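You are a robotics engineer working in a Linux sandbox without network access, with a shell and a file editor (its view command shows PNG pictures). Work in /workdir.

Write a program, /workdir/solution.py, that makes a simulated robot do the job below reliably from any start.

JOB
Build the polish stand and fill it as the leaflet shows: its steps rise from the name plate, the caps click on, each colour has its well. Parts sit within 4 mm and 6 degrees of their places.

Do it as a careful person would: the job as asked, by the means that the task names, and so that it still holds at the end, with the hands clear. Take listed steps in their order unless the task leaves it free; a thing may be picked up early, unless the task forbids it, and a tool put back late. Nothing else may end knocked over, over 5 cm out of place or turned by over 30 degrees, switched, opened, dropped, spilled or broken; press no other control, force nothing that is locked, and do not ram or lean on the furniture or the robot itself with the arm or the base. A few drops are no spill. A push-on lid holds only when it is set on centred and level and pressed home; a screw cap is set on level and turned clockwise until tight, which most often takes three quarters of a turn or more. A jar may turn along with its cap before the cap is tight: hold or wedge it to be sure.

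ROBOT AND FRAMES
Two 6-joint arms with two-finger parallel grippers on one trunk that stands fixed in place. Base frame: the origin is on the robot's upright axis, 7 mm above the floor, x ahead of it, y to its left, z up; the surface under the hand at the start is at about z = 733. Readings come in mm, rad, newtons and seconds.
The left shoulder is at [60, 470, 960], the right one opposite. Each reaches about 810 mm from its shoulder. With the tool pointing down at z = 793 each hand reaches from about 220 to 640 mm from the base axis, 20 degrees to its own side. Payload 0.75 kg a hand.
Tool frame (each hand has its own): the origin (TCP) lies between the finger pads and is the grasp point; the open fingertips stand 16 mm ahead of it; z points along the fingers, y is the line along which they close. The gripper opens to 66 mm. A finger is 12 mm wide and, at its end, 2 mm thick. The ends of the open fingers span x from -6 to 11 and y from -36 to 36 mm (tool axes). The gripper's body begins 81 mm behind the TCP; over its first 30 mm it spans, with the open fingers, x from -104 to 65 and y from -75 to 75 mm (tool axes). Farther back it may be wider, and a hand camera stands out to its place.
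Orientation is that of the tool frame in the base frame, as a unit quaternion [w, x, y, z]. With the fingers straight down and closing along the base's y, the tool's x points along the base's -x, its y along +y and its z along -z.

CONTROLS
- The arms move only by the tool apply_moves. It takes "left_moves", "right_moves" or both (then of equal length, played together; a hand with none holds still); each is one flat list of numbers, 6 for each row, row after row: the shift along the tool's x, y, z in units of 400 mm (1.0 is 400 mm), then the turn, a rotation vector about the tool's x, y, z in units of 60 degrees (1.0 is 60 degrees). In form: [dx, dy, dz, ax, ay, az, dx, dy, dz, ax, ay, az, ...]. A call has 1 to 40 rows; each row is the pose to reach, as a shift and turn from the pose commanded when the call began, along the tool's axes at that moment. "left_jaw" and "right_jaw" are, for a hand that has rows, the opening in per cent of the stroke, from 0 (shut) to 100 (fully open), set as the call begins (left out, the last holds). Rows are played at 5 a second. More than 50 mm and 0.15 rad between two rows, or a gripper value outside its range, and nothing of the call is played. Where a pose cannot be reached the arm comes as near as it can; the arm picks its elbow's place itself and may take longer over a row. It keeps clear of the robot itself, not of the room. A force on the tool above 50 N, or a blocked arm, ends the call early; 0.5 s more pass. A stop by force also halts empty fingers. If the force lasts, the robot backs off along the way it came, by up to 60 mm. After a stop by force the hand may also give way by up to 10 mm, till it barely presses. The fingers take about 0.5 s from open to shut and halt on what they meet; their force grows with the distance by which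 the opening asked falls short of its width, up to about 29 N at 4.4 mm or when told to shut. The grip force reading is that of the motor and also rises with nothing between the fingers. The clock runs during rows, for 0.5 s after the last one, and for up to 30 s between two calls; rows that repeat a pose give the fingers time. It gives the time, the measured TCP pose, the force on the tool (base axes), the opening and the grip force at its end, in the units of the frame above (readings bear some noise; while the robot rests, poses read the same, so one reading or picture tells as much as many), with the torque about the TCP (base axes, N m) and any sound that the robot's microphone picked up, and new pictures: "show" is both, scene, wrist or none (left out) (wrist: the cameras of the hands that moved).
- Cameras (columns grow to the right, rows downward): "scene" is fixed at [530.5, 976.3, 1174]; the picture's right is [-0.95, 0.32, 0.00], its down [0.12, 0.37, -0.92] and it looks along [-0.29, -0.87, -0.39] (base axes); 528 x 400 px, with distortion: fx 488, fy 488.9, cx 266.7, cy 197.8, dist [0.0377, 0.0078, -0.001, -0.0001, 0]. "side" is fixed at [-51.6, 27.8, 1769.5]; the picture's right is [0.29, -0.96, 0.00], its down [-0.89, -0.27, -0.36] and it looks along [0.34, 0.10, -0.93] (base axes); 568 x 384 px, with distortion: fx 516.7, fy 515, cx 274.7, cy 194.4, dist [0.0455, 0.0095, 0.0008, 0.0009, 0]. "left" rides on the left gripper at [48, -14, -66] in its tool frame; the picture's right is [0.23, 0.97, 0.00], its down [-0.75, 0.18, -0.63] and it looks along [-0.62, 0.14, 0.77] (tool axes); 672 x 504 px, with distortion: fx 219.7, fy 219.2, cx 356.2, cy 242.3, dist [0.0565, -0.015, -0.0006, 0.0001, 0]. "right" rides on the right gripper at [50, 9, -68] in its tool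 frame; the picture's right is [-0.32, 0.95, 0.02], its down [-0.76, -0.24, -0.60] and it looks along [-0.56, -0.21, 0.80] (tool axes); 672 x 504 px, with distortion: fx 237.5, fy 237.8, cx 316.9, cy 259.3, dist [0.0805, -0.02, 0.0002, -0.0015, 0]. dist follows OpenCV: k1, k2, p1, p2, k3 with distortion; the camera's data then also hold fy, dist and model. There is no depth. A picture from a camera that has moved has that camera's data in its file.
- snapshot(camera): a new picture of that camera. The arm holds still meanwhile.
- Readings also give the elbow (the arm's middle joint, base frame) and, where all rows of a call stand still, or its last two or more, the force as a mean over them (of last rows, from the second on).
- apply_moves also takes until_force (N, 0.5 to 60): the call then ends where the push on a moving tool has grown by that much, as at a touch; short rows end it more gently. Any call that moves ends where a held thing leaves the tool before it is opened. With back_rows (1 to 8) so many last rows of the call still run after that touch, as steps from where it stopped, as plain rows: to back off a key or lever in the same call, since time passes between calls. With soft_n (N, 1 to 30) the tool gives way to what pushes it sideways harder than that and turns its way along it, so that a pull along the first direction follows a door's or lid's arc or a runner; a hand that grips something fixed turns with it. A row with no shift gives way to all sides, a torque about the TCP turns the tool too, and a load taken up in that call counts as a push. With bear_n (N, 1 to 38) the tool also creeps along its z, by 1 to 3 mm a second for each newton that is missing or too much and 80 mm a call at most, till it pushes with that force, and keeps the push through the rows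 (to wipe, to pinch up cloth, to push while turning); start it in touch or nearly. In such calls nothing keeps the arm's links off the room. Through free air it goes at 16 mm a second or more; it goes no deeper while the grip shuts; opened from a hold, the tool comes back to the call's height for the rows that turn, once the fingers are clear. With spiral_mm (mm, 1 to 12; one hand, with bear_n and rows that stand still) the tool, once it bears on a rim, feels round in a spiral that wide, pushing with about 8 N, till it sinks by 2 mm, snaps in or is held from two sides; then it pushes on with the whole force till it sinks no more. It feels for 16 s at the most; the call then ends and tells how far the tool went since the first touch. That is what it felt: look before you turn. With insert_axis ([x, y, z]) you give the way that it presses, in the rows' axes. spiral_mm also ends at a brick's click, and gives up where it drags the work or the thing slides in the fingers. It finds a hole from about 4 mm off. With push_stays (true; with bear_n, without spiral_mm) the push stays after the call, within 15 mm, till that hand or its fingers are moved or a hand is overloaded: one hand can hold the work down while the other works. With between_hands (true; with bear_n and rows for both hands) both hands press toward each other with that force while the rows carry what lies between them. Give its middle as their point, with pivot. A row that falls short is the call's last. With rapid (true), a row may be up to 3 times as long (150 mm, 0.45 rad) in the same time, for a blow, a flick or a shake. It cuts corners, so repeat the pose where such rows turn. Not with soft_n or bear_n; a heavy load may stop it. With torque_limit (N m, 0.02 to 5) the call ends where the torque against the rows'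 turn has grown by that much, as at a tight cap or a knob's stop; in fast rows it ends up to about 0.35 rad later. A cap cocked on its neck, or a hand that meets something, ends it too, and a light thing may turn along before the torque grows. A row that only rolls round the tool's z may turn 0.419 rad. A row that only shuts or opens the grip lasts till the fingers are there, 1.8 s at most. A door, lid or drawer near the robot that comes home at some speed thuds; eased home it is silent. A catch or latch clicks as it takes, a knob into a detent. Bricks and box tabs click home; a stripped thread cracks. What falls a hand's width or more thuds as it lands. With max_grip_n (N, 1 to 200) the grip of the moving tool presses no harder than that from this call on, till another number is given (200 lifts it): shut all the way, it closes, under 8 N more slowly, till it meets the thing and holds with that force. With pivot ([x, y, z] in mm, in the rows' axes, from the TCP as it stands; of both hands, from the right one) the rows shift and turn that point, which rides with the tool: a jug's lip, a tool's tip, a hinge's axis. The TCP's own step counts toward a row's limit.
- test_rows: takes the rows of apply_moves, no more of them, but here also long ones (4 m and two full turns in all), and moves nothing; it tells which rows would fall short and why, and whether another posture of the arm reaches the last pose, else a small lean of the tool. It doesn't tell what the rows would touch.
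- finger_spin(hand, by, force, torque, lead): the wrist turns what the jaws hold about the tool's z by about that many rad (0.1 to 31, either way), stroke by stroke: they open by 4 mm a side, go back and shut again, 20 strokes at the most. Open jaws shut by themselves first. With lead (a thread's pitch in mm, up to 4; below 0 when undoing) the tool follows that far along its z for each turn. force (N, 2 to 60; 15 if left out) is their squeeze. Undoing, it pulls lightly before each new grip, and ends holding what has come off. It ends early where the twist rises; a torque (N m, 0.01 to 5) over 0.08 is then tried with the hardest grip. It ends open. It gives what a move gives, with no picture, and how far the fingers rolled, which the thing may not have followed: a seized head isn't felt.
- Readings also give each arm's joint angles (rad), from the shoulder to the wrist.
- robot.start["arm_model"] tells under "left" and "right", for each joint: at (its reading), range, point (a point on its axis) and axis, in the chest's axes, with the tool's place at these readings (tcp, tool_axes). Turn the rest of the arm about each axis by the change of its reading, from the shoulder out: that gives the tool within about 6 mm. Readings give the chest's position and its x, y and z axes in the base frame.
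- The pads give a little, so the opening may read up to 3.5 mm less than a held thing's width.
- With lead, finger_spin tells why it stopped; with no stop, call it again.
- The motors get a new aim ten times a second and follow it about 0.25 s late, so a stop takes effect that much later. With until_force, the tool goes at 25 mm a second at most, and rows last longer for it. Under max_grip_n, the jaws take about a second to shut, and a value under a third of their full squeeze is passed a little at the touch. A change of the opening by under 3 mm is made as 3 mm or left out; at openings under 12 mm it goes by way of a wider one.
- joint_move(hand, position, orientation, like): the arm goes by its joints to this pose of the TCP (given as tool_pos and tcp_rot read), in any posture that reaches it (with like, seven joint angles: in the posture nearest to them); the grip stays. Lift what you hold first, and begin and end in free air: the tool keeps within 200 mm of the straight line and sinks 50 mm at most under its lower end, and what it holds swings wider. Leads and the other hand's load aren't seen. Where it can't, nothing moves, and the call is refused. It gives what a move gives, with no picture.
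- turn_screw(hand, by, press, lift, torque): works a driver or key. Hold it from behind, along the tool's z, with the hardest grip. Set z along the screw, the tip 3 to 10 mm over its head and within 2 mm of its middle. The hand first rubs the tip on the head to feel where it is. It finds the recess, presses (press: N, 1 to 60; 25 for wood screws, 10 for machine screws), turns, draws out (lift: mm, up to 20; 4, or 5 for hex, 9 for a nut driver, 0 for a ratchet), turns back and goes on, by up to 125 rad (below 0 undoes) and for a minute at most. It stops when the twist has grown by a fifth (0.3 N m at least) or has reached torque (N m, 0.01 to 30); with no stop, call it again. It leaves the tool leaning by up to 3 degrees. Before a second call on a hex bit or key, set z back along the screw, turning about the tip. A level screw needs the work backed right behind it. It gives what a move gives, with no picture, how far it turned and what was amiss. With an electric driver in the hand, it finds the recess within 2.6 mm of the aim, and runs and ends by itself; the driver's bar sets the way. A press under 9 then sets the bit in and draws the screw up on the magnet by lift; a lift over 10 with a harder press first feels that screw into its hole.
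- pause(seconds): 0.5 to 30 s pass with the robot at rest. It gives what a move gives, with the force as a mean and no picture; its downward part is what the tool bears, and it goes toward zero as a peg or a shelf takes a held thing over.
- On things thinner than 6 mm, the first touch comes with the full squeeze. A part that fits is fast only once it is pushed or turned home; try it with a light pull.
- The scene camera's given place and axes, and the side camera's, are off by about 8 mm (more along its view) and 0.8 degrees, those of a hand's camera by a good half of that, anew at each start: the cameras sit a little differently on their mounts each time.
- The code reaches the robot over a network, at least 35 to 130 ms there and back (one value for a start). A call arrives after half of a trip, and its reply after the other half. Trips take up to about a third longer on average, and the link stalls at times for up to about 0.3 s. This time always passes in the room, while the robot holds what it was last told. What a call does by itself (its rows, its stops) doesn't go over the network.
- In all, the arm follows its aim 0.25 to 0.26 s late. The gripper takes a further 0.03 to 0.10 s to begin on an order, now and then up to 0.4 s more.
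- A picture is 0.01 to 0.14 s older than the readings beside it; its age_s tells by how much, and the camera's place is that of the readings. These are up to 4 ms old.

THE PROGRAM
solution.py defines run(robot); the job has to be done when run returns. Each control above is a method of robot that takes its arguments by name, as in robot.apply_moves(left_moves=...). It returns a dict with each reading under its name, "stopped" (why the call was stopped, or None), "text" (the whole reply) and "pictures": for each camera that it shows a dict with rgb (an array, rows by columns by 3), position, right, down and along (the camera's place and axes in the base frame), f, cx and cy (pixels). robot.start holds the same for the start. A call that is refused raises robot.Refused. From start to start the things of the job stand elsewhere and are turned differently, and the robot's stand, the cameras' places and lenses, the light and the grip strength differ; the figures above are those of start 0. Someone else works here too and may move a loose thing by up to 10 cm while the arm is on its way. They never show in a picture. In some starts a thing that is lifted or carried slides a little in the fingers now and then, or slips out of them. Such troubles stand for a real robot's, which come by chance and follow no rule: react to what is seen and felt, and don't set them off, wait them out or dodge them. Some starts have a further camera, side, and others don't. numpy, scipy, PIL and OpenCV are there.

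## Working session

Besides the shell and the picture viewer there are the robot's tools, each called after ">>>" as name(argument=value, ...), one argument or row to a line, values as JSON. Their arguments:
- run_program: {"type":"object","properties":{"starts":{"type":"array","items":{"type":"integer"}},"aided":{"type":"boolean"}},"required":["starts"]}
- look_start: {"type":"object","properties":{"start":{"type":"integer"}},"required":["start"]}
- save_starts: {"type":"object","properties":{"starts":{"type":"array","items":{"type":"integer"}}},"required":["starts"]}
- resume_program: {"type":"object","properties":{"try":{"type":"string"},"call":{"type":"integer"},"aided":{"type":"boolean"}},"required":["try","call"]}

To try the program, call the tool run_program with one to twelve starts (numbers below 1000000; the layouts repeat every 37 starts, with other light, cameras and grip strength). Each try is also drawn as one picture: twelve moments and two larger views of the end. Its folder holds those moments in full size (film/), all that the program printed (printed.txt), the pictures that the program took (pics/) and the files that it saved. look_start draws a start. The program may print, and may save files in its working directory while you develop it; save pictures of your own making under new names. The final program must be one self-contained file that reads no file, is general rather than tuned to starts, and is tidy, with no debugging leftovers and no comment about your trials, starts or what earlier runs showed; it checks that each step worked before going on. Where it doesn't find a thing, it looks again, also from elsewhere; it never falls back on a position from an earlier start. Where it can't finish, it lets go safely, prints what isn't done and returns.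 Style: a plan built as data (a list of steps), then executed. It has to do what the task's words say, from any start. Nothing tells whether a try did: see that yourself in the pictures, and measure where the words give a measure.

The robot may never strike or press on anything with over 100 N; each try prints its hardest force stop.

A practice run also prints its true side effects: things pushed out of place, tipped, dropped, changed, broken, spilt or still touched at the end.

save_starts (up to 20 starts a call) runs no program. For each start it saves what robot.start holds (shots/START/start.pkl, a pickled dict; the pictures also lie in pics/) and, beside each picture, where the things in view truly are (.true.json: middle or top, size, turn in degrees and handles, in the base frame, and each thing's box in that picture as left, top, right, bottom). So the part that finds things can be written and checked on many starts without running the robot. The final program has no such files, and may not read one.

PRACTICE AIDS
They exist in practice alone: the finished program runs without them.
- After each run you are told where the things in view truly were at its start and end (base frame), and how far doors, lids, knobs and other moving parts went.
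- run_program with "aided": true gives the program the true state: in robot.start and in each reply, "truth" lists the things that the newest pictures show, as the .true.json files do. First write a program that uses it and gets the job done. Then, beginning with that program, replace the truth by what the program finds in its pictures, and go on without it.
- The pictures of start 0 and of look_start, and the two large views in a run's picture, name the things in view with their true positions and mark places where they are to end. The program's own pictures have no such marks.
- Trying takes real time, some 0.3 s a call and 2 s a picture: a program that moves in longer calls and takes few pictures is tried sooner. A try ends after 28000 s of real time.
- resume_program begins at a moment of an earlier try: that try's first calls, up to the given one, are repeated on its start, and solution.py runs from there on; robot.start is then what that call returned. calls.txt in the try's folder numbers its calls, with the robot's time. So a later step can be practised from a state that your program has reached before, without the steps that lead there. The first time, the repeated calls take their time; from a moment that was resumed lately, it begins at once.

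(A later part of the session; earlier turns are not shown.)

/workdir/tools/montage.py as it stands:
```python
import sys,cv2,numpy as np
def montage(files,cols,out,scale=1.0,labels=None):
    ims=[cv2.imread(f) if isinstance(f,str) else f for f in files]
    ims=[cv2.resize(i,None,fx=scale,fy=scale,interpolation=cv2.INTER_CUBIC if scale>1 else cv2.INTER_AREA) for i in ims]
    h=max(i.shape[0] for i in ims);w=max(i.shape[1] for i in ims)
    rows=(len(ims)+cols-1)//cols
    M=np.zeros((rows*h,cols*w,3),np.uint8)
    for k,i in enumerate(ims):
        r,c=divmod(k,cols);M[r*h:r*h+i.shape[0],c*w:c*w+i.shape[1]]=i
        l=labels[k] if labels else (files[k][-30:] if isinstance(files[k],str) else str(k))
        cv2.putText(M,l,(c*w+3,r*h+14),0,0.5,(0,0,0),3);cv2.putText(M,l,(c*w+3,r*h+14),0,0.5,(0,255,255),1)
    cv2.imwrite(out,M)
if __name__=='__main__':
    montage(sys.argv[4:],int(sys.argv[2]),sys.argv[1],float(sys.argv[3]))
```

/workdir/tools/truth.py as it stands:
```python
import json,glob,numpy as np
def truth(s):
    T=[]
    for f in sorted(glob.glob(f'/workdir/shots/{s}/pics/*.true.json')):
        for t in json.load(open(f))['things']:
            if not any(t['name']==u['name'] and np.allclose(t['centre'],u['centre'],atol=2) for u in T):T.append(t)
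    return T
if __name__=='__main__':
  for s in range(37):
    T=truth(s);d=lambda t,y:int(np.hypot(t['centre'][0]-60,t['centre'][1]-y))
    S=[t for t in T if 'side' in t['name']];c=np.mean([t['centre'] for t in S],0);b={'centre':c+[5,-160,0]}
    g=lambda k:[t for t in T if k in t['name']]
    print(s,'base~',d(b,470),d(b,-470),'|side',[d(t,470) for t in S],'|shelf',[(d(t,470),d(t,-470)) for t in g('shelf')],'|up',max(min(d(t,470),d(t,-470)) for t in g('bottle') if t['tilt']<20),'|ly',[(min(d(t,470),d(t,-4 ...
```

```bash
cd /workdir && cat src/55_scene.py src/27_parts.py src/25_shapes.py
```

```text
# ---------------------------------------------------------------- what is known of the table

class Seat:
    """Where a part belongs on the base, how deep it sinks once it meets its bearer, and its well on the chart."""

    def __init__(self, name, kind, point, entry, bearer=None, well=None):
        self.name, self.kind, self.point = name, kind, np.array(point, float)
        self.entry, self.bearer, self.well = entry, bearer, well


ROWS = ("bottom", "middle", "top")
FLANKS = (("right", -SPAN), ("left", SPAN))
COLUMNS = (("left", WELL_PITCH), ("middle", 0), ("right", -WELL_PITCH))
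SIDE_SEATS = [Seat(f"{flank} side", SIDE, (0, y, BASE.height - TAB), TAB) for flank, y in FLANKS]
SHELF_SEATS = [Seat(f"{ROWS[k]} shelf", SHELF, ((k - 1) * STEP, 0, BASE.height - TAB + TREADS[k]), PEG)
               for k in range(3)]
CAP_SEATS = [Seat(f"{flank} cap of the {shelf.name}", CAP, shelf.point + (0, y, SHELF.height),
                  PEG - SHELF.height, shelf) for shelf in SHELF_SEATS for flank, y in FLANKS]
BOTTLE_SEATS = [Seat(f"{column} bottle of the {shelf.name}", BOTTLE, shelf.point + (0, y, WELL_FLOOR),
                     SHELF.height - WELL_FLOOR, shelf, 3 * row + k)
                for row, shelf in enumerate(SHELF_SEATS[::-1]) for k, (column, y) in enumerate(COLUMNS)]
SEATS = SIDE_SEATS + SHELF_SEATS + CAP_SEATS + BOTTLE_SEATS

# How far a part is likely to be off: mm along x, y and z, then rad about them.
RESTING = (4, 4, 0.8, 0.01, 0.01, 0.08)
SETTLING = (3, 3, 1.2, 0.05, 0.05, 0.05)
SLIDING = (3, 3, 0.7, 0.002, 0.002, 0.02)
STEADY = (0.8, 0.8, 0.4, 0.002, 0.002, 0.006)
CLOSE = 330


class Scene:
    """The base with its surroundings, the parts, and which of them are in their seats."""

    def __init__(self, base, mat, leaflet):
        self.base, self.mat, self.leaflet, self.level = base, mat, leaflet, base.pose
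        self.table = Part(TABLE, mat.pose, mat.scale)
        self.fixtures = [base, leaflet, Part(RACK, mat.pose, mat.scale), Part(TRUNK, np.eye(4))]
        self.parts, self.seated = [], {}

    def others(self, *parts):
        """All that stands on the table and the mat, but for these parts."""
        return [other for other in self.fixtures + self.parts if other not in parts]

    def obstacles(self, *parts):
        return self.others(*parts) + [self.table, self.mat]

    def all(self, kind):
        return [part for part in self.parts if part.kind is kind]

    def loose(self, *kinds):
        return [part for kind in kinds for part in self.all(kind) if part not in self.seated.values()]

    def missing(self, kind):
        return sum(seat.kind is kind for seat in SEATS) - len(self.all(kind))

    def pose_of(self, seat):
        if seat.bearer in self.seated:
            return self.seated[seat.bearer].pose @ frame((seat.point - seat.bearer.point) * self.base.scale)
        return self.base.pose @ frame(seat.point * self.base.scale)

    def stand(self, seats):
        """The base and the parts of some seats as one thing. Filled holes and marble on marble do not show."""
        pieces = [piece.shifted(0) for piece in BASE.pieces]
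        pieces += [piece.shifted(seat.point) for seat in seats for piece in seat.kind.pieces]
        for piece in pieces:
            filled = piece.look == "dark" and not apart(self.base.point(piece.middle + 4 * Z), self.parts, 1)
            piece.look = None if filled else {"plain": None, "bamboo": "plain"}.get(piece.look, piece.look)
        return Part(Kind("stand", pieces), self.base.pose, self.base.scale)

    def still_to_come(self):
        return [Part(seat.kind, self.pose_of(seat), self.base.scale) for seat in SEATS if seat not in self.seated]

    def move_stand(self, pose):
        self.base.pose = pose
        for seat, part in self.seated.items():
            part.pose = pose @ frame(seat.point * self.base.scale)

    def track_stand(self, views):
        """The stand slides easily: see where it is now. Tells whether it was found."""
        slid = inverse(self.level) @ self.base.pose
        seats = [seat for seat in self.seated if not seat.kind.round]
        stand = self.stand(seats).at(self.level @ frame(origin(slid) * [1, 1, 0]) @ turn("z", heading(slid[:3, 0])))
        others = self.others(self.base, *(self.seated[seat] for seat in seats))
        found = fit(stand, views, SLIDING, (4, 2), others=others)
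        if found.support < 0.5 and found.seen >= 50:
            farther = fit(stand, views, np.multiply(SLIDING, 3), (12, 6, 3, 2), others=others)
            found = farther if farther.support > found.support + 0.1 else found
        print("    stand", between(self.base.pose, found.pose) * DEG, "%.2f" % found.support, found.seen)  #dev
        if found.support > 0.33 and found.seen > 20:
            self.move_stand(found.pose)
        return found.support > 0.33 or found.seen < 50

    def refit(self, part, views, play, reaches=(4, 2), enough=0.3):
        """Bring a part's pose up to date; tells whether the part is there."""
        found = fit(part, views, play, reaches, others=self.others(part))
        if len(views) == 1 or found.support < 0.4 and found.seen or norm(between(part.pose, found.pose)[:3]) > 3: print("    refit", part.kind.name, between(part.pose, found.pose) * DEG, "%.2f" % found.support, found.seen)  #dev
        if found.support > 0.3:
            part.pose = found.pose
        return found.support > enough or found.seen < 12

    def forget_moved(self, views):
        """Forget the parts that are not where they were. Those that others pin down are taken on trust."""
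        def pinned(seat):
            return (any(other.kind is SHELF for other in self.seated) if seat.kind is SIDE
                    else sum(other.bearer is seat for other in self.seated) > 1)

        def still_there(part):
            enough = 0.2 if part in self.seated.values() else 0.3
            return self.refit(part, nearest_views(views, part.middle, 5, CLOSE), RESTING, enough=enough)

        trusted = [part for seat, part in self.seated.items() if pinned(seat)]
        self.parts = [part for part in self.parts if part in trusted or still_there(part)]
        self.seated = {seat: part for seat, part in self.seated.items()
                       if part in self.parts and part.sits_at(self.pose_of(seat), 6, 0.15)}

    def look_in_seat(self, seat, views):
        """A missing part may be sitting in a seat; a shelf may have either end beside or on top of its peg."""
        poses, terms = self.pose_of(seat)[None], (SETTLING, 4)
        if seat.kind is SHELF:
            ends = combinations((0, -12, 12, 28), [0], (0, PEG))
            poses, terms = poses @ [swing(frame((left + right) / 2), Y, 2 * SPAN * Y + left - right)
                                    for left in ends for right in ends], (FREE, 10)
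        found = best_fit([Part(seat.kind, pose, self.base.scale) for pose in poses], views, self.others(), *terms)
        bare = seat.kind is CAP and vote(views, "copper", found.middle + circle(5.5)).mean() < -0.1
        if (min(found.support, found.backing[-1]) > 0.42 and well_seen(found) and not bare
                and apart(found.middle, self.all(seat.kind))):
            self.parts.append(found)

    def check_stance(self, cap, views):
        near, others = nearest_views(views, cap.middle, 8, CLOSE), self.others(cap)
        found = fit(cap, near, RESTING, (4, 2), others=others)
        if len(near) > 2 and found.seen > 40:
            cap.pose = stance_of(found, near, others).pose

    def update(self, views):
        """Bring all that some pictures show up to date, and look for the parts that are missing."""
        if not self.track_stand(nearest_views(views, self.base.middle, 5)):
            base = find_base(views)
            if base:
                self.move_stand(base.pose @ turn("z", np.pi * (base.pose[:3, 0] @ self.base.pose[:3, 0] < 0)))
        self.forget_moved(views)
        for seat in SEATS[len(SIDE_SEATS):] if self.seated else ():
            if self.missing(seat.kind) and seat not in self.seated and seat.bearer in (None, *self.seated):
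                self.look_in_seat(seat, views)
        for cap in self.loose(CAP):
            self.check_stance(cap, views)
        for kind in (SHELF, BOTTLE, SIDE, CAP):
            self.parts += find_parts(kind, self.missing(kind), views, self.mat, self.others())
        for bottle in self.all(BOTTLE):
            if np.isnan(bottle.tint[0]):
                bottle.tint = bottle_tint(views, bottle, self.others(bottle))

    def rests(self, part, coming=()):
        """Free poses on the mat or the bare base where a part can be put down, with their costs."""
        kind, scale = part.kind, part.scale
        if kind.round:
            lying = frame((-kind.height / 2 * scale, 0, kind.pieces[0].radius * scale)) @ turn("y", np.pi / 2)
            stances = np.r_[[np.eye(4)], turn("z", np.arange(8) * np.pi / 4) @ lying]
        else:
            stances = turn("z", np.arange(12 // len(kind.spins)) * np.pi / 6)
        grounds = [(self.mat, combinations(np.arange(-140, 90, 20), np.arange(-300, 301, 20), [0]))]
        if kind is SIDE:
            grounds.append((self.base, combinations([0], [-40, -20, 0, 20, 40], [BASE.height])))
        body, found = kind.box * scale, []
        for ground, places in grounds:
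            poses = (ground.pose @ frame(places * scale))[:, None] @ stances
            points = carry(poses, body if kind.round else body[body[:, 2] < 30])
            top = ground.kind.pieces[0]
            rim = (top.half - abs(ground.local(points) - top.middle))[..., :2].min((2, 3)) + 8 * (kind is SHELF)
            room = np.minimum(clearance(points, self.others(part, ground) + list(coming), 40).min(2), 2 * rim + 8)
            for stance in range(len(stances)):
                taken = []
                for k in np.argsort(-room[:, stance], kind="stable"):
                    if room[k, stance] > 10 and all(norm(places[k] - other) > top.half[1] / 5 for other in taken):
                        taken.append(places[k])
                        found.append((poses[k, stance], 4 / room[k, stance] + norm(places[k]) / 2000))
        return found
# ---------------------------------------------------------------- the parts, at their nominal size

class Piece:
    """A convex prism with rounded corners; its profile lists (height, inset) from the bottom up.

    With one level only it is a mark on another piece. `look` tells how it stands out in a picture.
    """

    def __init__(self, look, place, half, radius, profile):
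        self.look, self.radius, self.solid = look, radius, len(profile) > 1
        bottom, top = profile[0][0], profile[-1][0]
        self.middle, self.half = np.r_[place, (bottom + top) / 2], np.r_[half, (top - bottom) / 2]
        count = 32 if radius else 4
        way = turn("z", (np.arange(count) + 0.5) * 2 * np.pi / count)[:, :2, 0]
        core = place + np.sign(way) * (self.half[:2] - radius)
        self.corners = np.concatenate([np.c_[core + way * (radius - inset), np.full(count, z)]
                                       for z, inset in profile])

    def distance(self, points):
        return prism_distance(points - self.middle, self.half, self.radius)

    def shifted(self, step):
        piece = copy(self)
        piece.middle, piece.corners = self.middle + step, self.corners + step
        return piece


def slab(look, place, half, *heights, radius=0):
    return Piece(look, place, half, radius, [(z, 0) for z in heights])


def turned(look, place, radius, *profile):
    return Piece(look, place, (radius, radius), radius, profile)


class Kind:
    """A rigid shape. Its origin is the middle of its underside."""

    def __init__(self, name, pieces, ways_round=1, hollows=()):
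        self.name, self.pieces, self.hollows, self.round = name, pieces, hollows, ways_round > 2
        self.spins = turn("z", np.arange(ways_round) * 2 * np.pi / ways_round)
        self.solids = [piece for piece in pieces if piece.solid]
        self.corners = np.concatenate([piece.corners for piece in pieces])
        self.height = self.corners[:, 2].max()
        self.extent = norm(self.corners - Z * self.height / 2, axis=1).max()

    @cached_property
    def box(self):
        return box_points(*zip(self.corners.min(0), self.corners.max(0)), 15)


def basin_kind(place, half):
    return Kind("basin", [slab(None, place, half + 4, -20, 86, radius=30), slab("plain", place, half, 86, radius=30)])


STEP, TREADS, TAB, PEG = 44.0, (30.0, 58.5, 87.0), 12.0, 21.0
SPAN, WELL_PITCH, WELL_FLOOR = 76.5, 42.0, 4.0

BASE = Kind("base", [slab(None, (0, 0), (71.8, 94.4), 0, 15, radius=8),
                     slab("light", (0, 0), (71.8, 94.4), 15, radius=8)]
            + [slab("dark", (0, y), (43.5, 4.3), 15) for y in (-SPAN, SPAN)])
MAT = Kind("mat", [slab(None, (-28.5, 0), (131.5, 325), -10, 0)])
TABLE = Kind("table", [slab(None, (0, 0), (900, 1200), -300, -10)])
TRUNK = Kind("trunk", [slab(None, (0, 0), (180, 590), 775, 837), slab(None, (-60, 0), (100, 590), 837, 1500)]
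             + [turned(None, (60, y), 120, (837, 0), (1100, 0)) for y in (-470, 470)])
HAND = Kind("hand", [slab(None, (4, 0), (10, 30), -6, 16), slab(None, (2, 0), (20, 42), -30, -6),
                     slab(None, (0, 0), (28, 48), -72, -30), slab(None, (0, 0), (25, 75), -98, -72),
                     slab(None, (-16, 0), (88, 26), -135, -60), slab(None, (0, 0), (35, 35), -230, -98)])
ZONE = Kind("room for the hand", [turned(None, (0, 0), 130, (0, 0), (2, 0))])
RACK = Kind("rack", [slab(None, (0, 160), (52, 35), 0, 12)])
BASIN = basin_kind(np.zeros(2), np.array([167.0, 130.0]))
SIDE = Kind("side", [slab(None, (0, 0), (44, 4), 0, TAB)]
            + [slab("plain", ((k - 1) * STEP, 0), (STEP / 2, 4), TAB, z) for k, z in enumerate(TREADS)]
            + [turned("copper", ((k - 1) * STEP, 0), 3.1, (z, 0), (z + PEG - 3, 0), (z + PEG, 1.5))
               for k, z in enumerate(TREADS)])
SHELF = Kind("shelf", [slab("bamboo", (0, 0), (21, 91), 0, 13, radius=3)]
             + [turned("dark", (0, y), 3.8, (13, 0)) for y in (-SPAN, SPAN)]
             + [turned("dark", (0, k * WELL_PITCH), 14.5, (13, 0)) for k in (-1, 0, 1)], 2,
             [turned(None, (0, k * WELL_PITCH), 14.5, (WELL_FLOOR, 0), (50, 0)) for k in (-1, 0, 1)])
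CAP = Kind("cap", [turned("plain", (0, 0), 7.6, (0, 0), (9, 0.5), (12.4, 1.6))], 24)
BOTTLE = Kind("bottle", [turned("plain", (0, 0), 13.8, (0, 1.8), (3, 0), (28, 0), (33, 1.8), (36, 5.5)),
                         turned("dark", (0, 0), 8.1, (36, 0), (66, 0.7), (67, 1.5))], 24)

CHART = np.array([135.0, -105.0])
RINGS = [CHART + (20.2 * column, 21.2 * row) for row in (1, 0, -1) for column in (-1, 0, 1)]
LEAFLET = Kind("leaflet", [slab(None, (0, 0), (211, 153), -25, 0), slab("dark", CHART, (45.7, 34.8), 0, radius=4)]
               + [turned("dark", ring, 3.3, (0, 0)) for ring in RINGS])


class Part:
    """A thing of some kind, at some pose and of some scale."""

    def __init__(self, kind, pose, scale=1.0):
        self.kind, self.pose, self.scale = kind, pose, scale
        self.support, self.seen, self.backing = 0.0, 0, np.zeros(len(kind.pieces))
        self.tint = np.full(3, np.nan)

    def at(self, pose):
        return Part(self.kind, pose, self.scale)

    def point(self, local):
        return carry(self.pose, np.multiply(local, self.scale))

    def local(self, points):
        return (points - origin(self.pose)) @ self.pose[:3, :3] / self.scale

    @property
    def middle(self):
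        return self.point(Z * self.kind.height / 2)

    @property
    def up(self):
        return self.pose[:3, 2]

    @property
    def lowest(self):
        return self.point(self.kind.corners)[:, 2].min()

    def overturned(self):
        part = copy(self)
        part.pose = self.pose @ frame(Z * self.kind.height * self.scale) @ turn("x", np.pi)
        return part

    def levelled(self):
        """The pose; a round part that does not stand is taken with its y axis level."""
        if not self.kind.round or abs(self.up[2]) > 0.95:
            return self.pose
        return self.pose @ turn("z", heading(self.pose[2]))

    def sits_at(self, pose, shift, angle):
        turned_by = (angle_between(self.up, pose[:3, 2]) if self.kind.round else
                     norm(between(pose @ self.kind.spins, self.pose)[:, 3:], axis=1).min())
        return norm(self.middle - self.at(pose).middle) < shift and turned_by < angle

    def distance(self, points, hollows=()):
        local = self.local(points)
        solid = np.min([piece.distance(local) for piece in self.kind.solids], 0)
        return self.scale * np.max([solid] + [-piece.distance(local) for piece in hollows], 0)
# ---------------------------------------------------------------- shapes

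def prism_distance(points, half, radius):
    """Signed distance from an upright box with rounded corners, or from a cylinder."""
    x, y = abs(points[..., 0]) - (half[0] - radius), abs(points[..., 1]) - (half[1] - radius)
    flat = np.hypot(np.maximum(x, 0), np.maximum(y, 0)) + np.minimum(np.maximum(x, y), 0) - radius
    tall = abs(points[..., 2]) - half[2]
    return np.hypot(np.maximum(flat, 0), np.maximum(tall, 0)) + np.minimum(np.maximum(flat, tall), 0)


def box_points(xs, ys, zs, spacing):
    """Points on the faces of a box."""
    ticks = [np.linspace(a, b, int(np.ceil(abs(b - a) / spacing)) + 1) for a, b in (xs, ys, zs)]
    points = combinations(*ticks)
    return points[((points == points[0]) | (points == points[-1])).any(1)]


def finger_points():
    """A finger's surface; y counts outward from its pad."""
    #         z, pad from and to x, back from and to x, thickness
    cuts = np.array([(-72, -19, 19, -19, 19, 27), (-45, -19, 19, -28, 28, 27),
                     (-28, -15, 17, -21, 22, 21), (16, -2, 10, -2, 10, 2)], float)
    points = []
    for z in (16, 12, 8, 3, -2, -8, -14, -21, -28, -36, -45, -54, -63, -72):
        a, b, c, d, thick = (np.interp(z, cuts[:, 0], column) for column in cuts.T[1:])
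        ring = np.array([(a, 0, z), (b, 0, z), (d, thick, z), (c, thick, z), (a, 0, z)])
        for start, end in zip(ring, ring[1:]):
            points.extend(np.linspace(start, end, int(norm(end - start) / (7 - z / 9)) + 2)[:-1])
    return np.array(points)


FINGER = finger_points()
PALM = np.r_[box_points((-25, 25), (-75, 75), (-98, -72), 14),
             box_points((-104, -55), (-22, 22), (-135, -96), 17),
             box_points((-35, 35), (-35, 35), (-230, -130), 35)]
FOREARM = box_points((-30, 30), (-30, 30), (110, 270), 40)
FINGERTIPS = np.array([4.0, 0, 16])


def fingers(opening):
    return [(FINGER + Y * opening / 2) * [1, side, 1] for side in (1, -1)]


def hand_points(opening, mount):
    camera = carry(mount, box_points((-9, 9), (-9, 9), (-22, -2), 10))
    return np.concatenate(fingers(opening) + [PALM, camera])
```

```bash
cd /workdir && cat src/50_plan.py src/40_arm.py
```

```text
# ---------------------------------------------------------------- planning grips and ways

ROOMY = 30.0


class Grip:
    """A way to hold a part: by what point, how deep behind the fingertips, and how the hand is turned.

    With a skew the open fingers come down askew, and turn the part into line as they close.
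    """

    def __init__(self, point, width, depth, yaw, lean, spin, cost, play=12, skew=0):
        self.point, self.width, self.cost = np.array(point, float), width, cost + abs(skew) / 20
        self.play, self.skew = play, np.radians(skew)
        self.pad = FINGERTIPS - depth * Z
        self.turned = pointing((0, 0, 0), yaw, lean, spin)

    def pose(self, scale, askew=False):
        """The tool's pose in the part's axes."""
        return frame(self.point * scale) @ turn("x", self.skew * askew) @ self.turned @ frame(-self.pad)

    def opening(self, scale):
        return self.width * scale + self.play


def depth_for(drop, lean):
    """The depth at which a leaning fingertip's corner reaches so far below the gripped point."""
    lean = np.radians(abs((lean + 45) % 90 - 45))
    return (drop - 6 * np.sin(lean)) / np.cos(lean)


def awkward(lean):
    return 0.3 * (lean / 45) ** 2


def cap_grips(leans, ways):
    """Grips with each lean and each (offset from the axis, skew, play). Slanting fingers reach past the axis."""
    return [Grip((offset + 2 * np.sin(np.radians(2 * lean)) ** 2, 0, 6.2), 15.2, depth_for(4.7, lean), 0, lean, spin,
                 awkward((lean + 45) % 90 - 45) + abs(offset) / 6, play, skew)
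            for spin, lean in combinations((0, 180), leans) for offset, skew, play in ways
            if not offset or abs(lean - 90) > (30 if offset > 0 else 55)]


def bottle_grips(leans, skews):
    grips = []
    for spin, lean, skew in combinations((0, 180), leans, skews):
        rest = {"yaw": 0, "lean": lean, "spin": spin, "play": 12 + abs(skew) / 3, "skew": skew}
        if lean <= 120:
            grips.append(Grip((0, 0, 55 - lean / 12), 15.5, 9, cost=awkward(min(lean, 45)), **rest))
        if 35 <= lean <= 150:
            grips += [Grip((0, 0, 17), 27.5, depth_for(drop, lean), cost=cost, **rest)
                      for drop, cost in ((9, 0.3), (5, 0.5)) if not (skew and drop > 5)]
    return grips


def usual_grips():
    leans = range(0, 181, 15)
    grips = {SIDE: [], SHELF: [], CAP: cap_grips(leans, [(0, 0, 12)]), BOTTLE: bottle_grips(leans, [0])}
    for spin in (0, 180):
        for lean in range(-45, 46, 15):
            grips[SIDE] += [Grip(point, 8, 10, 0, lean, spin, awkward(lean) + spin / 400 + cost)
                            for point, cost in (((8, 0, 48), 0), ((28 if spin else 36, 0, 72), 0.15))]
            grips[SHELF] += [Grip((0, y, z), 42, depth_for(4.5, lean), 90, lean, spin,
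                                  awkward(lean) + awkward(y) + z / 10 - 0.65) for y in (0, 25, 50) for z in (6.5, 9)]
            grips[SHELF].append(Grip((0, WELL_PITCH / 2, 10), 13, depth_for(4.5, lean), 0, lean, spin,
                                     awkward(lean) + 0.6, play=24))
        for lean in (-45, -30, 30, 45):
            grips[SIDE].append(Grip((STEP, 0, 76), STEP, 7, 90, lean, spin, awkward(lean) + 0.3))
        for lean in (30, 45, 60):
            grips[SHELF] += [Grip((0, y, 5), 42, depth_for(5, lean), 90, 180 - lean, spin, awkward(y - 15))
                             for y in (0, 15, 40)]
            grips[SHELF].append(Grip((-10, WELL_PITCH / 2, 6.5), 13, 8, lean, 90, spin + 90, 0.3))
    return grips


GRIPS = usual_grips()
FINE_LEANS = np.arange(0, 181, 7.5)
SPARE_GRIPS = {CAP: cap_grips(FINE_LEANS, [(0, 0, 8), (-3, 0, 9), (3, 0, 9), (0, -15, 10), (0, 15, 10)]),
               BOTTLE: bottle_grips(FINE_LEANS, (0, -15, 15, -30, 30))}


def clearance(points, obstacles, enough=ROOMY):
    """How far each point is from the nearest obstacle, up to what is enough."""
    flat = points.reshape(-1, 3)
    x, y, z = flat.T.copy()
    gaps = np.full(len(flat), float(enough))
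    for obstacle in obstacles:
        corners = obstacle.point(obstacle.kind.corners)
        low, high = corners.min(0) - enough, corners.max(0) + enough
        near = np.flatnonzero((z < high[2]) & (y > low[1]) & (y < high[1]) & (x > low[0]) & (x < high[0]))
        if len(near):
            gaps[near] = np.minimum(gaps[near], obstacle.distance(flat[near]))
    return gaps.reshape(points.shape[:-1])


def strain(arm, tools):
    """The cost of tool poses for the joints; infinite where they, or a short lift, are out of reach."""
    slack = np.min([arm.linkage.slack(arm.motor_angles(arm.linkage.angles(raised(tools, lift))))
                    for lift in (0, 30)], 0)
    return np.where(slack > 0, 4 * np.maximum(0.42 - slack, 0) ** 2, np.inf)


def tightness(arm, tools, opening, obstacles):
    """The cost of coming down to tool poses among obstacles; infinite where the arm would touch."""
    hand = hand_points(opening, arm.mount)
    wanted = np.interp(hand[:, 2], (-72, -10), (14, 5))
    points = carry(backed(tools, [0, 18, 40]), hand) + np.outer(hand[:, 2] > 0, 4 * Z)
    forearm = carry(arm.linkage.links(arm.linkage.angles(tools))[2], FOREARM)
    gaps = clearance(points, obstacles, 14).min(0)
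    room = np.minimum((gaps / wanted).min(1), clearance(forearm, obstacles, 20).min(1) / 10 - 1)
    fits = (gaps > np.interp(hand[:, 2], (-60, -15), (3.5, -1))).all(1) & (room > -0.4)
    return np.where(fits, 3 * np.maximum(1 - room, 0) ** 2 + 8 * np.maximum(0.25 - room, 0), np.inf)


def easiest(arms, tools, opening, obstacles, costs=0):
    """The arm and the one of some tool poses that suit best; None if none will do."""
    totals = np.array([strain(arm, tools) + costs + 0.3 * arm.parked for arm in arms])
    for arm, row in zip(arms, totals):
        if np.isfinite(row).any():
            row[np.isfinite(row)] += tightness(arm, tools[np.isfinite(row)], opening, obstacles)
    arm, tool = np.unravel_index(totals.argmin(), totals.shape)
    return (arms[arm], tools[tool]) if np.isfinite(totals.min()) else None


# One carry: the part is gripped in the pose `start` and let go in the pose `end`.
Hop = namedtuple("Hop", "arm grip start end")
Route = namedtuple("Route", "part cost hops handover", defaults=[False])


def cheapest_route(costs, tolls, goals):
    """The cost, and pose and grip numbers by turns, of the way from pose 0 to one of the goals."""
    totals = np.r_[0, np.full(len(costs) - 1, np.inf)]
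    routes = [[0]] * len(costs)
    for _ in range(4):
        holding = totals[:, None] + costs
        sources = holding.argmin(0)
        arriving = holding.min(0) + costs + tolls[:, None]
        routes = [routes[sources[grip]] + [grip, pose] if arriving[pose, grip] < totals[pose] else routes[pose]
                  for pose, grip in enumerate(arriving.argmin(1))]
        totals = np.minimum(totals, arriving.min(1))
    goal = min(goals, key=lambda pose: totals[pose], default=None)
    return (np.inf, []) if goal is None or np.isinf(totals[goal]) else (totals[goal], routes[goal])


def doubt(tools, misses):
    """The cost of tool poses for being like those that have failed before."""
    return sum(np.exp(-norm((tools - miss) * [2, 2, 2, 0.05], axis=(1, 2)) ** 2) for miss in misses)


def grip_costs(part, arm, grip, tools, misses):
    """The cost of some tool poses of a grip, room aside."""
    costs = np.full(tools.shape[:-2], np.inf)
    sound = (tools[..., 2, 2] < -0.2) & (abs(tools[..., 2, 1]) < 0.52)
    hand = hand_points(grip.opening(part.scale), arm.mount)
    hand = carry(part.pose @ grip.pose(part.scale, True), hand[hand[:, 2] < 5])
    if sound.any() and part.distance(hand, part.kind.hollows).min() > 3.4:
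        tools = tools[sound]
        costs[sound] = (grip.cost + strain(arm, tools) + doubt(tools, misses)
                        + 2 * tools[:, 2, 1] ** 2 + 0.3 * (1 + tools[:, 2, 2]))
    return costs


def spare_holds(part, arms, obstacles, misses):
    """The arms and spare grips that can take a part from where it is, the better ones first."""
    offers = []
    for arm in arms:
        for grip in SPARE_GRIPS.get(part.kind, ()):
            if not (grip.skew and part.kind is BOTTLE and part.up[2] > 0.9):
                tools = part.levelled() @ part.kind.spins @ grip.pose(part.scale, True)
                offers.append((grip_costs(part, arm, grip, tools, misses), tools, arm, grip))
    for costs, tools, arm, grip in sorted(offers, key=lambda offer: offer[0].min()):
        if np.isfinite(costs.min()) and easiest([arm], tools, grip.opening(part.scale), obstacles, costs):
            yield arm, grip


def plan_route(part, goals, rests, arms, obstacles, misses=(), coming=(), spares=0, giver=None):
    """The best carries that bring a part into one of the goal poses, by way of resting poses if need be.

    Goals and rests are (pose, cost); at these the coming obstacles count too. Room for the hand
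    is checked only for grips that a best route uses.
    """
    stations = [(part.levelled(), 0)] + goals + rests
    poses = np.array([pose for pose, _ in stations])[:, None] @ part.kind.spins
    tolls = 1.0 + np.array([cost for _, cost in stations])
    holds = [(arm, grip) for arm in arms for grip in GRIPS[part.kind]]
    holds += islice(spare_holds(part, arms, obstacles, misses), spares)
    first = np.arange(len(poses))[:, None] == 0
    costs = np.stack([grip_costs(part, arm, grip, poses @ grip.pose(part.scale, first), misses)
                      for arm, grip in holds], 1)
    costs[0, [arm is giver for arm, _ in holds]] = np.inf
    checked = set()
    while True:
        total, route = cheapest_route(costs.min(2), tolls, range(1, 1 + len(goals)))
        hops = list(zip(route[::2], route[1::2], route[2::2]))
        uses = {(pose, hold) for start, hold, end in hops for pose in (start, end)}
        if uses <= checked:
            return Route(part, total, [Hop(*holds[hold], *(poses[k, costs[k, hold].argmin()] for k in (start, end)))
                                       for start, hold, end in hops])
        for pose, hold in uses - checked:
            (arm, grip), spins = holds[hold], np.isfinite(costs[pose, hold])
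            costs[pose, hold, spins] += tightness(arm, poses[pose, spins] @ grip.pose(part.scale, pose == 0),
                                                  grip.opening(part.scale), obstacles + list(coming) * bool(pose))
        checked |= uses


def plan_handover(part, goals, rests, arms, obstacles, misses, coming, place):
    """The best route on which one hand holds a shelf out on end at a place, and the other takes it by its top."""
    best = Route(part, np.inf, [])
    for pose in frame(place) @ turn("z", np.arange(12) * np.pi / 6) @ turn("x", np.pi / 2):
        first = plan_route(part, [(pose, 0)], [], arms, obstacles, misses)
        if first.cost + 1 < best.cost:
            hop = first.hops[0]
            hand = Part(HAND, hop.end @ hop.grip.pose(part.scale))
            second = plan_route(part.at(hop.end), goals, rests, arms, obstacles + [hand], misses, coming, giver=hop.arm)
            if first.cost + second.cost < best.cost:
                best = Route(part, first.cost + second.cost, first.hops + second.hops, True)
    return best
# ---------------------------------------------------------------- moving an arm

STROKE = 66.0
ROW_SHIFT, ROW_TURN, MOST_ROWS, MOST_LAG = 45.0, 0.135, 40, 110.0
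SAG = np.radians([0, 1.25, 0.45, 0, -0.05, 0])
FRICTION = np.radians([0.12, 0.9, 0.45, 0.15, 0.35, 0.2])
STIFFNESS = np.array([200, 250, 400, 40, 130, 20])
TURNING_ROUND = 0.001
STIR_SIZE, STIR_RATE = np.array([1 / 500, 0, 0, 0, 1 / 240, 0]), np.array([1.05, 0, 0, 0, 0.74, 0])


class Arm:
    """One arm. Poses given to it are true ones; `aim` holds the joint angles last commanded."""

    def __init__(self, robot, name):
        self.robot, self.name = robot, name
        self.linkage = Linkage(robot.start["arm_model"][name], np.array(robot.start["chest position"]))
        self.outward = np.sign(self.linkage.shoulder[1])
        self.errors = np.zeros(len(ERROR_SIZE))
        self.aim, self.astray, self.sounds = None, True, []
        self.white = np.ones(3, np.float32)
        self.load = self.grip = self.held = self.refuge = None
        self.park = pointing((330, 470 * self.outward, 1060))
        self.note(robot.start)
        self.bracket = inverse(self.read) @ self.view.read

    def note(self, reply):
        quaternion = np.roll(reply[self.name + "_tcp_rot"], -1)
        self.read = frame(reply[self.name + "_tool_pos"], Rotation.from_quat(quaternion).as_matrix())
        self.angles = np.array(reply[self.name + "_joint angles"])[MOVING] * self.linkage.signs
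        self.opening = reply[self.name + "_opening"]
        self.sounds += [(sound, origin(self.tool)) for sound in str(reply.get("heard", "")).split(",") if sound]
        self.force = np.array(reply[self.name + "_force"])  #dev
        if "heard" in reply and type(self.robot).__name__ == "Recorder": print("    HEARD", reply["heard"])  #dev
        if self.name in reply.get("pictures", {}):
            self.view = View(self, reply["pictures"][self.name])

    def true_angles(self, angles):
        return angles + self.errors[:6] + self.errors[6:12] * (angles - MID_POSTURE)

    def motor_angles(self, angles):
        return MID_POSTURE + (angles - self.errors[:6] - MID_POSTURE) / (1 + self.errors[6:12])

    def correction(self, angles):
        return self.linkage.tool(self.true_angles(angles)) @ inverse(self.linkage.tool(angles))

    @property
    def tool(self):
        return self.correction(self.angles) @ self.read

    @property
    def mount(self):
        """The camera's pose in the tool's axes."""
        return self.bracket @ nudge(np.eye(4), self.errors[12:])

    @property
    def parked(self):
        return norm(origin(self.tool) - origin(self.park)) < 60

    def lead(self, angles, way):
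        """How far the aim has to be ahead of joints that move this way (-1 to 1 for each)."""
        reach = norm((origin(self.linkage.links(angles)[3]) - self.linkage.shoulder)[..., :2], axis=-1)
        load = np.ones(np.shape(angles))
        load[..., 1] = reach / 520
        return FRICTION * (0.4 + 0.6 * load) * way - SAG * load

    def resting_aim(self):
        return np.clip(self.linkage.angles(self.read) + self.lead(self.angles, 0), self.linkage.low, self.linkage.high)

    def hold(self):
        """Command the arm to where it is; after a stop that is the only way to know its aim."""
        aim = self.resting_aim()
        pose = self.linkage.tool(aim)
        like = np.zeros(7)
        like[MOVING] = self.angles * self.linkage.signs
        self.note(self.robot.joint_move(
            hand=self.name, position=origin(pose).tolist(), like=like.tolist(),
            orientation=np.roll(Rotation.from_matrix(pose[:3, :3]).as_quat(), 1).tolist()))
        self.aim, self.astray = aim, False

    def regain(self):
        """Hold the arm; where that is refused, get a little clear first."""
        try:
            self.hold()
        except self.robot.Refused:
            self.aim = self.linkage.angles(self.read)
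            self.line(frame(30 * (Z + unit(origin(self.park) - origin(self.tool)))) @ self.tool, pace=8)
            self.hold()

    def send(self, aims, opening=None, look=False):
        """Play joint aims, one row each unless they lie too far apart for that."""
        aims = [self.aim] + list(np.clip(aims, self.linkage.low, self.linkage.high))
        k = 1
        while k < len(aims):
            step = between(*self.linkage.tool(np.array(aims[k - 1:k + 1])))
            if norm(step[:3]) > 49 or norm(step[3:]) > 0.147:
                aims.insert(k, (aims[k - 1] + aims[k]) / 2)
            else:
                k += 1
        options = {} if opening is None else {self.name + "_jaw": float(np.clip(100 * opening / STROKE, 0, 100))}
        for k in range(1, len(aims), MOST_ROWS):
            part = np.array(aims[k:k + MOST_ROWS])
            steps = between(np.eye(4), inverse(self.linkage.tool(self.aim)) @ self.linkage.tool(part))
            options[self.name + "_moves"] = (steps / np.repeat([400, np.pi / 3], 3)).ravel().tolist()
            if look and k + MOST_ROWS >= len(aims):
                options["show"] = "wrist"
            reply = self.robot.apply_moves(**options)
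            self.aim = part[-1]
            self.note(reply)
            lag = norm(origin(self.read) - origin(self.linkage.tool(self.aim)))
            if reply["stopped"] or "out of reach" in reply["text"] or lag > MOST_LAG:
                self.aim, self.astray = self.linkage.angles(self.read), True
                print("    ", [line for line in reply["text"].splitlines() if "out of reach" in line], lag)  #dev
                raise Trouble(f"the {self.name} arm {reply['stopped'] or 'fell short'}")

    def follow(self, path, pace=ROW_SHIFT, stir=0, **options):
        """Move along closely spaced true joint angles, at most `pace` mm in a row, easing out at the end.

        On the way the fingertips sway to all sides by `stir` mm.
        """
        poses = self.linkage.tool(path)
        steps = between(poses[:-1], poses[1:])
        cost = np.r_[0, np.cumsum(np.maximum(norm(steps[:, :3], axis=1) / pace,
                                             norm(steps[:, 3:], axis=1) / ROW_TURN) + 1e-9)]
        ease = min(0.3, cost[-1] / 3)
        marks = np.r_[np.linspace(0, cost[-1] - ease, int(cost[-1] - ease) + 2), cost[-1]]
        path = np.array([np.interp(marks, cost, joint) for joint in self.motor_angles(path).T]).T
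        path[:-2] += stir * STIR_SIZE * np.sin(np.outer(np.arange(len(path) - 2), STIR_RATE))
        trail, aims = path[0], []
        for angles in path[1:]:
            trail = np.clip(trail, angles - TURNING_ROUND, angles + TURNING_ROUND)
            aims.append(angles + self.lead(angles, (angles - trail) / TURNING_ROUND))
        self.send(aims + aims[-1:], **options)

    def path(self, first, second, least_bend=LEAST_BEND + 0.02):
        """Joint angles along a straight line; where that is out of reach, as near to it as can be."""
        angles = np.unwrap(self.linkage.angles(straight(first, second), least_bend), axis=0)
        return np.clip(angles, self.linkage.low, self.linkage.high)

    def climb(self, pose, height):
        """The path up from a pose; rather than stretch, the arm draws in."""
        return self.path(pose, raised(pose, height), min(self.linkage.angles(pose)[2] - self.linkage.crook, 0.55))

    def line(self, pose, **options):
        self.follow(self.path(self.tool, pose), **options)

    def sweep(self, pose, **options):
        """Move along a straight line, turning the hand as the joints would turn it."""
        start = self.tool
        turned = self.linkage.tool(np.linspace(*self.linkage.angles(np.array([start, pose])), 25))
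        self.follow(self.linkage.angles(frame(np.linspace(origin(start), origin(pose), 25), turned[:, :3, :3])),
                    **options)

    def ease(self):
        """Take the strain off the joints, so that the hand stays put when it lets go."""
        self.send([self.resting_aim()])

    def push(self, pose, force):
        """Aim beyond a pose by as much as presses the fingertips straight down with a force."""
        angles = self.linkage.angles(pose)
        torque = -force * self.linkage.rates(angles, carry(pose, FINGERTIPS))[2] / 1000
        aim = self.motor_angles(angles) + self.lead(angles, np.tanh(torque)) + torque / STIFFNESS
        self.send(np.linspace(self.aim, aim, 4)[[1, 2, 3, 3]])

    def stay(self, rows=1, **options):
        self.send([self.aim] * rows, **options)
```

```bash
cd /workdir && cat tools/env.py | head -120; cat py; cat tools/build.py; ls dev tools
```

```text
"""from env import * : all of src in one namespace + replay helpers"""
import os;os.environ['OMP_NUM_THREADS']=os.environ['OPENBLAS_NUM_THREADS']='1'
import glob,pickle,sys,time,json
os.chdir('/workdir')
for _f in sorted(glob.glob('src/*.py')):exec(compile(open(_f).read(),_f,'exec'))
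from montage import montage
from truth import truth
cv2.setNumThreads(1)
np.set_printoptions(precision=2,suppress=True,linewidth=200)
class Pic(dict):
    def __missing__(s,k):
        if k=='rgb':return cv2.imread(s['file'])[...,::-1]
        raise KeyError(k)
def calls(run):
    d=run if os.path.isdir(run) else 'runs/'+run;f=open(d+'/calls.pkl','rb');C=[]
    while 1:
        try:C.append(pickle.load(f))
        except Exception:break
    files={c:sorted(glob.glob(f'{d}/pics/*_{c}.png'),key=lambda x:int(os.path.basename(x).split('_')[0])) for c in('left','right','scene','side')}
    for _,_,r in C:
        for c in r['pictures']:r['pictures'][c]=Pic(r['pictures'][c],file=files[c].pop(0) if files[c] else None)
    return C
class Fake:
    Refused=KeyError
    def __init__(s,C):s.start=C[0][2]
def views_of(run,upto=None):
    C=calls(run)[:upto];R=Fake(C);A=[Arm(R,n) for n in('left','right')];V=[]
    for i,(_,kw,r) in enumerate(C):
        for a in A:
            if i and a.name in r['pictures']:a.note(r);a.view.call=i;a.view.reply=r;V.append(a.view)
    return A,V,C
def save(im,name='a'):cv2.imwrite(f'view/{name}.png',im[...,::-1])
def show(ims,cols,name='a',scale=1,labels=None):montage([np.ascontiguousarray(i[...,::-1]) for i in ims],cols,f'view/{name}.png',scale,labels or [str(k) for k in range(len(ims))])
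def plane_view(v,pose,u,w,res):
    """picture of the plane z=0 of pose; columns along x from u[0], rows along y from w[0]"""
    g=grid(np.arange(w[0],w[1],res*np.sign(w[1]-w[0])),np.arange(u[0],u[1],res*np.sign(u[1]-u[0])));P=np.concatenate([g[...,::-1],g[...,:1]*0],-1)
    uv=v.project(P@pose[:3,:3].T+origin(pose)).astype(np.float32)
    return cv2.remap(v.rgb,uv,None,cv2.INTER_CUBIC)
def ruled(v,pose,u,w,res,step=10,gamma=1):
    im=(255*(plane_view(v,pose,u,w,res)/255.)**gamma).astype(np.uint8);o=im.copy()
    for k,r in enumerate((u,w)):
        for t in np.arange(np.ceil(min(r)/step)*step,max(r),step):
            p=int(round(abs(t-r[0])/res));cv2.line(o,(p,0)[::1-2*k],(p,3000)[::1-2*k],(0,255,255) if t else (255,0,0))
    im=cv2.addWeighted(im,.75,o,.25,0)
    for k,r in enumerate((u,w)):
        for t in np.arange(np.ceil(min(r)/step)*step,max(r),step):
            p=int(round(abs(t-r[0])/res))
            if step/res>34 or round(t/step)%2==0:cv2.putText(im,'%g'%t,(p-10,im.shape[0]-4) if k==0 else (2,p+4),0,.38,(0,0,255) if im.mean()>130 else (255,255,0))
    return im
def axes(p,u,w):return frame(p,np.array([u,w,np.cross(u,w)],float).T)
def overlay(v,parts,centre=None,radius=None,size=300,others=()):
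    """crop round a point with the outlines drawn"""
    parts=parts if isinstance(parts,(list,tuple)) else [parts]
    if centre is False:c=np.array([336,252]);r=336
    else:
        centre=parts[0].middle if centre is None else np.array(centre,float);radius=radius or parts[0].kind.extent*1.15+4
        c=v.project(centre);r=np.clip(radius*v.focal[0]/max(20,(centre-v.eye)@v.pose[:3,2]),8,336)
    k=size/2/r;M=np.array([[-k,0,size/2+k*c[0]],[0,-k,size/2+k*c[1]]]);im=cv2.warpAffine(v.rgb,M,(size,size),flags=cv2.INTER_CUBIC)
    for n,p in enumerate(parts):
        for q in v.project(p.point(outline(p,v,others)[0]))@M[:,:2].T+M[:,2]:cv2.circle(im,(q*8).astype(int),8,[(0,255,0),(255,0,0),(0,120,255)][n%3 if len(parts)<4 else 0],-1,cv2.LINE_AA,3)
    return im
exec(open('dev/common.py').read())
def aims(run):
    """per call: (n, arm name, aim angles, measured angles, rows, options)"""
    C=calls(run);A={n:Arm(Fake(C),n) for n in('left','right')};P={};out=[]
    for i,(f,kw,r) in enumerate(C):
        if f=='joint_move':n=kw['hand'];P[n]=frame(kw['position'],Rotation.from_quat(np.roll(kw['orientation'],-1)).as_matrix());m=[]
        elif f=='apply_moves':
            n='left' if 'left_moves' in kw else 'right';m=np.reshape(kw[n+'_moves'],(-1,6))*np.repeat([400,np.pi/3],3);P[n]=P[n]@nudge(np.eye(4),m[-1])
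        else:continue
        a=A[n];a.note(dict(r,pictures={}));out.append((i,n,a.linkage.angles(P[n]),a.linkage.angles(a.read),len(m),r))
    return out
def replay(run,state=None):
    """worker from the run's last state, and views by call number"""
    state=state or sorted(glob.glob(f'runs/{run}/state_*.pkl'),key=os.path.getmtime)[-1]
    w=load_state(state);C=calls(run);V={}
    for i,(_,kw,r) in enumerate(C):
        for a in w.arms:
            if i and a.name in r['pictures']:V[i]=(a,r)
    class L(dict):
        def __getitem__(s,i):a,r=dict.__getitem__(s,i);a.note(r);return a.view
    return w,L(V),C
def in_hand(run,a,b,name):
    """true centre of the nearest such thing in tool axes, per call"""
    w,V,C=replay(run)
    for i in range(a,b+1):
        f,kw,r=C[i];arm=w.arms['right_moves' in kw];arm.note(dict(r,pictures={}))
        T=[t for t in r.get('truth',[]) if name in t['name']]
        if T:t=min(T,key=lambda t:norm(t['centre']-origin(arm.tool)));print(i,'P'*bool(r['pictures']),carry(inverse(arm.tool),t['centre']).round(1),'tilt',t['tilt'],'yaw',t['yaw'],'op',arm.opening,origin(arm.tool).round(1),arm.force)
def events(run):
    f=open(f'runs/{run}/events.pkl','rb');E=[]
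    while 1:
        try:E.append(pickle.load(f))
        except Exception:return E
def motion(run,*ns):
    w=load_state(sorted(glob.glob(f'runs/{run}/state_*.pkl'),key=os.path.getmtime)[0]);A={a.name:a for a in w.arms}
    for i,n,aim,meas,rows,r in aims(run):
        if i in ns:
            a=A[n];a.note(dict(r,pictures={}));H=carry(a.tool,hand_points(a.opening,a.mount));near=sorted((round(float(o.distance(H).min()),1),o.kind.name) for o in w.scene.fixtures+[w.scene.table])[:2]
            print(i,n[0],rows,'q',np.degrees(a.angles).round(),'lag',np.degrees(aim-meas).round(1),origin(a.tool).round(),'F',a.force.round(),near,(r['stopped'] or '')[:60],[l[:200] for l in r['text'].splitlines() if ':' not in l[:22] or l.startswith('note')][:2])
def state(run,after=0):
    """the first saved state at or after a call"""
    n=min((k for k in (int(f.split('_')[-1][:-4]) for f in glob.glob(f'runs/{run}/state_[0-9]*')) if k>=after),default='end')
    return f'runs/{run}/state_{n}.pkl'
#!/bin/sh
cd /workdir; [ -z "$KEEP" ] && rm -f view/a.png; PYTHONPATH=/workdir/tools:$PYTHONPATH exec python "$@"
import sys,glob,re,os
os.chdir('/workdir')
def source(final=False):
    parts=[open(f).read().strip('\n') for f in sorted(glob.glob('src/*.py'))]
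    text='\n\n\n'.join(parts)+'\n'
    if final:text=''.join(l for l in text.splitlines(True) if not l.rstrip().endswith('#dev'))
    return text
if __name__=='__main__':
    if sys.argv[1:]==['final']:text=source(True)
    else:text=open('dev/pre.py').read()+source()+''.join('\n\n'+open(f).read() for f in sys.argv[1:])+'\n\n'+open('dev/common.py').read()+open('dev/post.py').read()
    compile(text,'solution.py','exec');open('solution.py','w').write(text);print(len(text.splitlines()),'lines')
dev:
common.py
post.py
pre.py

tools:
ba.py
build.py
cal010.py
cam.py
capgrips.py
colours.py
data.py
ed.py
env.py
fit2.py
fiterr.py
fr.py
fr2.py
fr3.py
fr4.py
log.py
montage.py
odd.py
opt_survey.py
p5.py
plot.py
resume.sh
sides.py
stats.py
swung.py
t_caps.py
t_find.py
t_hole.py
t_plan.py
t_shelf.py
t_tint.py
t_update.py
testcal.py
troubles.sh
truth.py
why.py
```

```bash
cd /workdir && cat src/30_views.py | head -120; grep -h "closed" runs/03*/out.txt | awk '{print $2}' | sort -n | head -20 | tr '\n' ' '
```

```text
# ---------------------------------------------------------------- pictures and self-calibration

# Expected size of an arm's unknown errors: six joint offsets, six joint gains and the shift
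# and turn of its camera on the bracket.
ERROR_SIZE = np.r_[np.radians([0.7, 0.7, 0.7, 3, 1.2, 1.5]), [0.003] + [0.006] * 4 + [0.001],
                   [4.0] * 3, [0.007] * 3]
MID_POSTURE = np.array([0, 0.5, 1.2, 0, 1.4, 0])
VIEW_SLACK = np.array([0.35] * 3 + [0.0009] * 3)
LENS_LIMIT = 3.0
SIFT_SHIFT = 0.25
LOOKS = ("anything", "copper", "bamboo", "dark", "edge")


class View:
    """A hand camera's picture, with the readings that went with it."""

    def __init__(self, arm, picture):
        self.arm, self.angles, self.opening = arm, arm.angles, arm.opening
        self.rgb = np.ascontiguousarray(picture["rgb"], np.uint8)
        axes = np.array([picture["right"], picture["down"], picture["along"]]).T
        self.read = frame(picture["position"], Rotation.from_matrix(axes).as_matrix())
        self.read_tool = arm.read
        self.focal = np.array([picture["f"], picture.get("fy", picture["f"])])
        self.centre = np.array([picture["cx"], picture["cy"]])
        self.lens = np.array(picture.get("dist", np.zeros(5)), float)
        self.extra, self.spots, self.codes = np.zeros(6), None, None
        self.locate()

    def locate(self):
        """Work out the true poses of camera and tool from the arm's present calibration."""
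        correction = self.arm.correction(self.angles)
        self.tool = correction @ self.read_tool
        self.mounted = correction @ self.read @ nudge(np.eye(4), self.arm.errors[12:])
        self.pose = nudge(self.mounted, self.extra)
        self.eye = origin(self.pose)

    def project(self, points):
        """Pixels of points; those behind or far beside the camera land outside the picture."""
        local = (points - self.eye) @ self.pose[:3, :3]
        depth = np.maximum(local[..., 2], 1e-3)
        x, y = local[..., 0] / depth, local[..., 1] / depth
        shrink = np.minimum(1, 6 / np.maximum(np.hypot(x, y), 1))
        x, y = x * shrink, y * shrink
        r = np.minimum(x * x + y * y, LENS_LIMIT)
        k1, k2, p1, p2, k3 = self.lens
        radial = 1 + r * (k1 + r * (k2 + r * k3))
        bent = np.stack([x * radial + 2 * p1 * x * y + p2 * (r + 2 * x * x),
                         y * radial + p1 * (r + 2 * y * y) + 2 * p2 * x * y], -1)
        return bent * self.focal + self.centre

    def bearings(self, pixels):
        """Unit directions of pixels in the camera's axes."""
        flat = ((np.asarray(pixels, float) - self.centre) / self.focal).reshape(-1, 1, 2)
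        flat = cv2.undistortPointsIter(flat, np.eye(3), self.lens, None, None, (3, 20, 1e-6))[:, 0]
        return unit(np.c_[flat, np.ones(len(flat))])

    def rays(self, pixels):
        return self.bearings(pixels) @ self.pose[:3, :3].T

    def clear(self, margin):
        """A mask of the pixels that lie so far from the fingers and from the picture's rim."""
        mask = np.ones(self.rgb.shape[:2], np.uint8)
        for finger in fingers(self.opening):
            corners = self.project(carry(self.tool, finger)).astype(np.int32)
            cv2.fillConvexPoly(mask, cv2.convexHull(corners), 0)
        return cv2.erode(mask, np.ones((2 * margin + 1,) * 2), borderValue=0)

    @cached_property
    def classes(self):
        """For each pixel, one bit for each of the LOOKS."""
        colours = cv2.GaussianBlur(self.rgb.astype(np.float32), (0, 0), 0.7) / self.arm.white
        red, yellow = np.moveaxis(-np.diff(np.log(colours + 8)), 2, 0)
        bright = np.maximum(np.maximum(colours[..., 0], colours[..., 1]), colours[..., 2])
        copper = (red > 0.1) & (red < 0.55) & (yellow > -0.03) & (yellow < red + 0.03) & (bright > 70)
        bamboo = (red > 0) & (yellow > 0.15) & (yellow > red - 0.03)
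        dark = (bright < 85) & (abs(red) < 0.17) & (abs(yellow) < 0.17)
        edge = cv2.morphologyEx(np.log(bright + 10), cv2.MORPH_GRADIENT, np.ones((5, 5))) > 0.12
        return (self.clear(4) * (1 + 2 * copper + 4 * bamboo + 8 * dark + 16 * edge)).astype(np.uint8)

    def mask(self, look):
        return self.classes >> LOOKS.index(look) & 1

    def shows(self, look, pixels):
        """1 where pixels have the look, -1 where they have not and 0 where nothing is to be seen."""
        pixels = np.clip(pixels + 0.5, 0, np.array(self.classes.shape[::-1]) - 1).astype(int)
        bits = self.classes[pixels[..., 1], pixels[..., 0]].astype(np.int8)
        return 2 * (bits >> LOOKS.index(look) & 1) - (bits & 1)

    def colours(self, points):
        """White-balanced colours at points (rows, columns, 3); NaN where they are out of sight."""
        pixels = self.project(points).astype(np.float32)
        colours = cv2.remap(self.rgb, pixels, None, cv2.INTER_LINEAR) / self.arm.white
        colours[self.shows("anything", pixels) == 0] = np.nan
        return colours

    def find_features(self):
        sift = cv2.SIFT_create(contrastThreshold=0.015)
        keys, codes = sift.detectAndCompute(cv2.cvtColor(self.rgb, cv2.COLOR_RGB2GRAY), self.clear(12))
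        if len(keys) < 10:
            return False
        best = np.argsort([-key.response for key in keys])[:900]
        self.spots = self.bearings([np.subtract(keys[k].pt, SIFT_SHIFT) for k in best])
        self.codes = codes[best].astype(np.uint8)
        return True


def white_of(views):
    """A camera's colour cast; most of what it sees is white or grey."""
    pixels = np.concatenate([view.rgb[::6, ::6].reshape(-1, 3) for view in views])
    logs = np.log(pixels[(pixels.max(1) < 225) & (pixels.min(1) > 30)] + 1.0)
    return np.exp(np.median(logs - logs.mean(1, keepdims=True), 0)).astype(np.float32)


def nearest_views(views, point, count=8, within=np.inf):
    """The views that show a point largest."""
    showing = [view for view in views
               if norm(view.eye - point) < within and view.shows("anything", view.project(point)) > 0]
    return sorted(showing, key=lambda view: norm(view.eye - point) / view.focal[0])[:count]


6.3 6.3 6.3 6.3 6.3 6.3 6.4 6.4 6.4 6.4 6.4 6.4 6.4 6.5 6.5 6.5 6.5 6.5 6.5 6.5 
```

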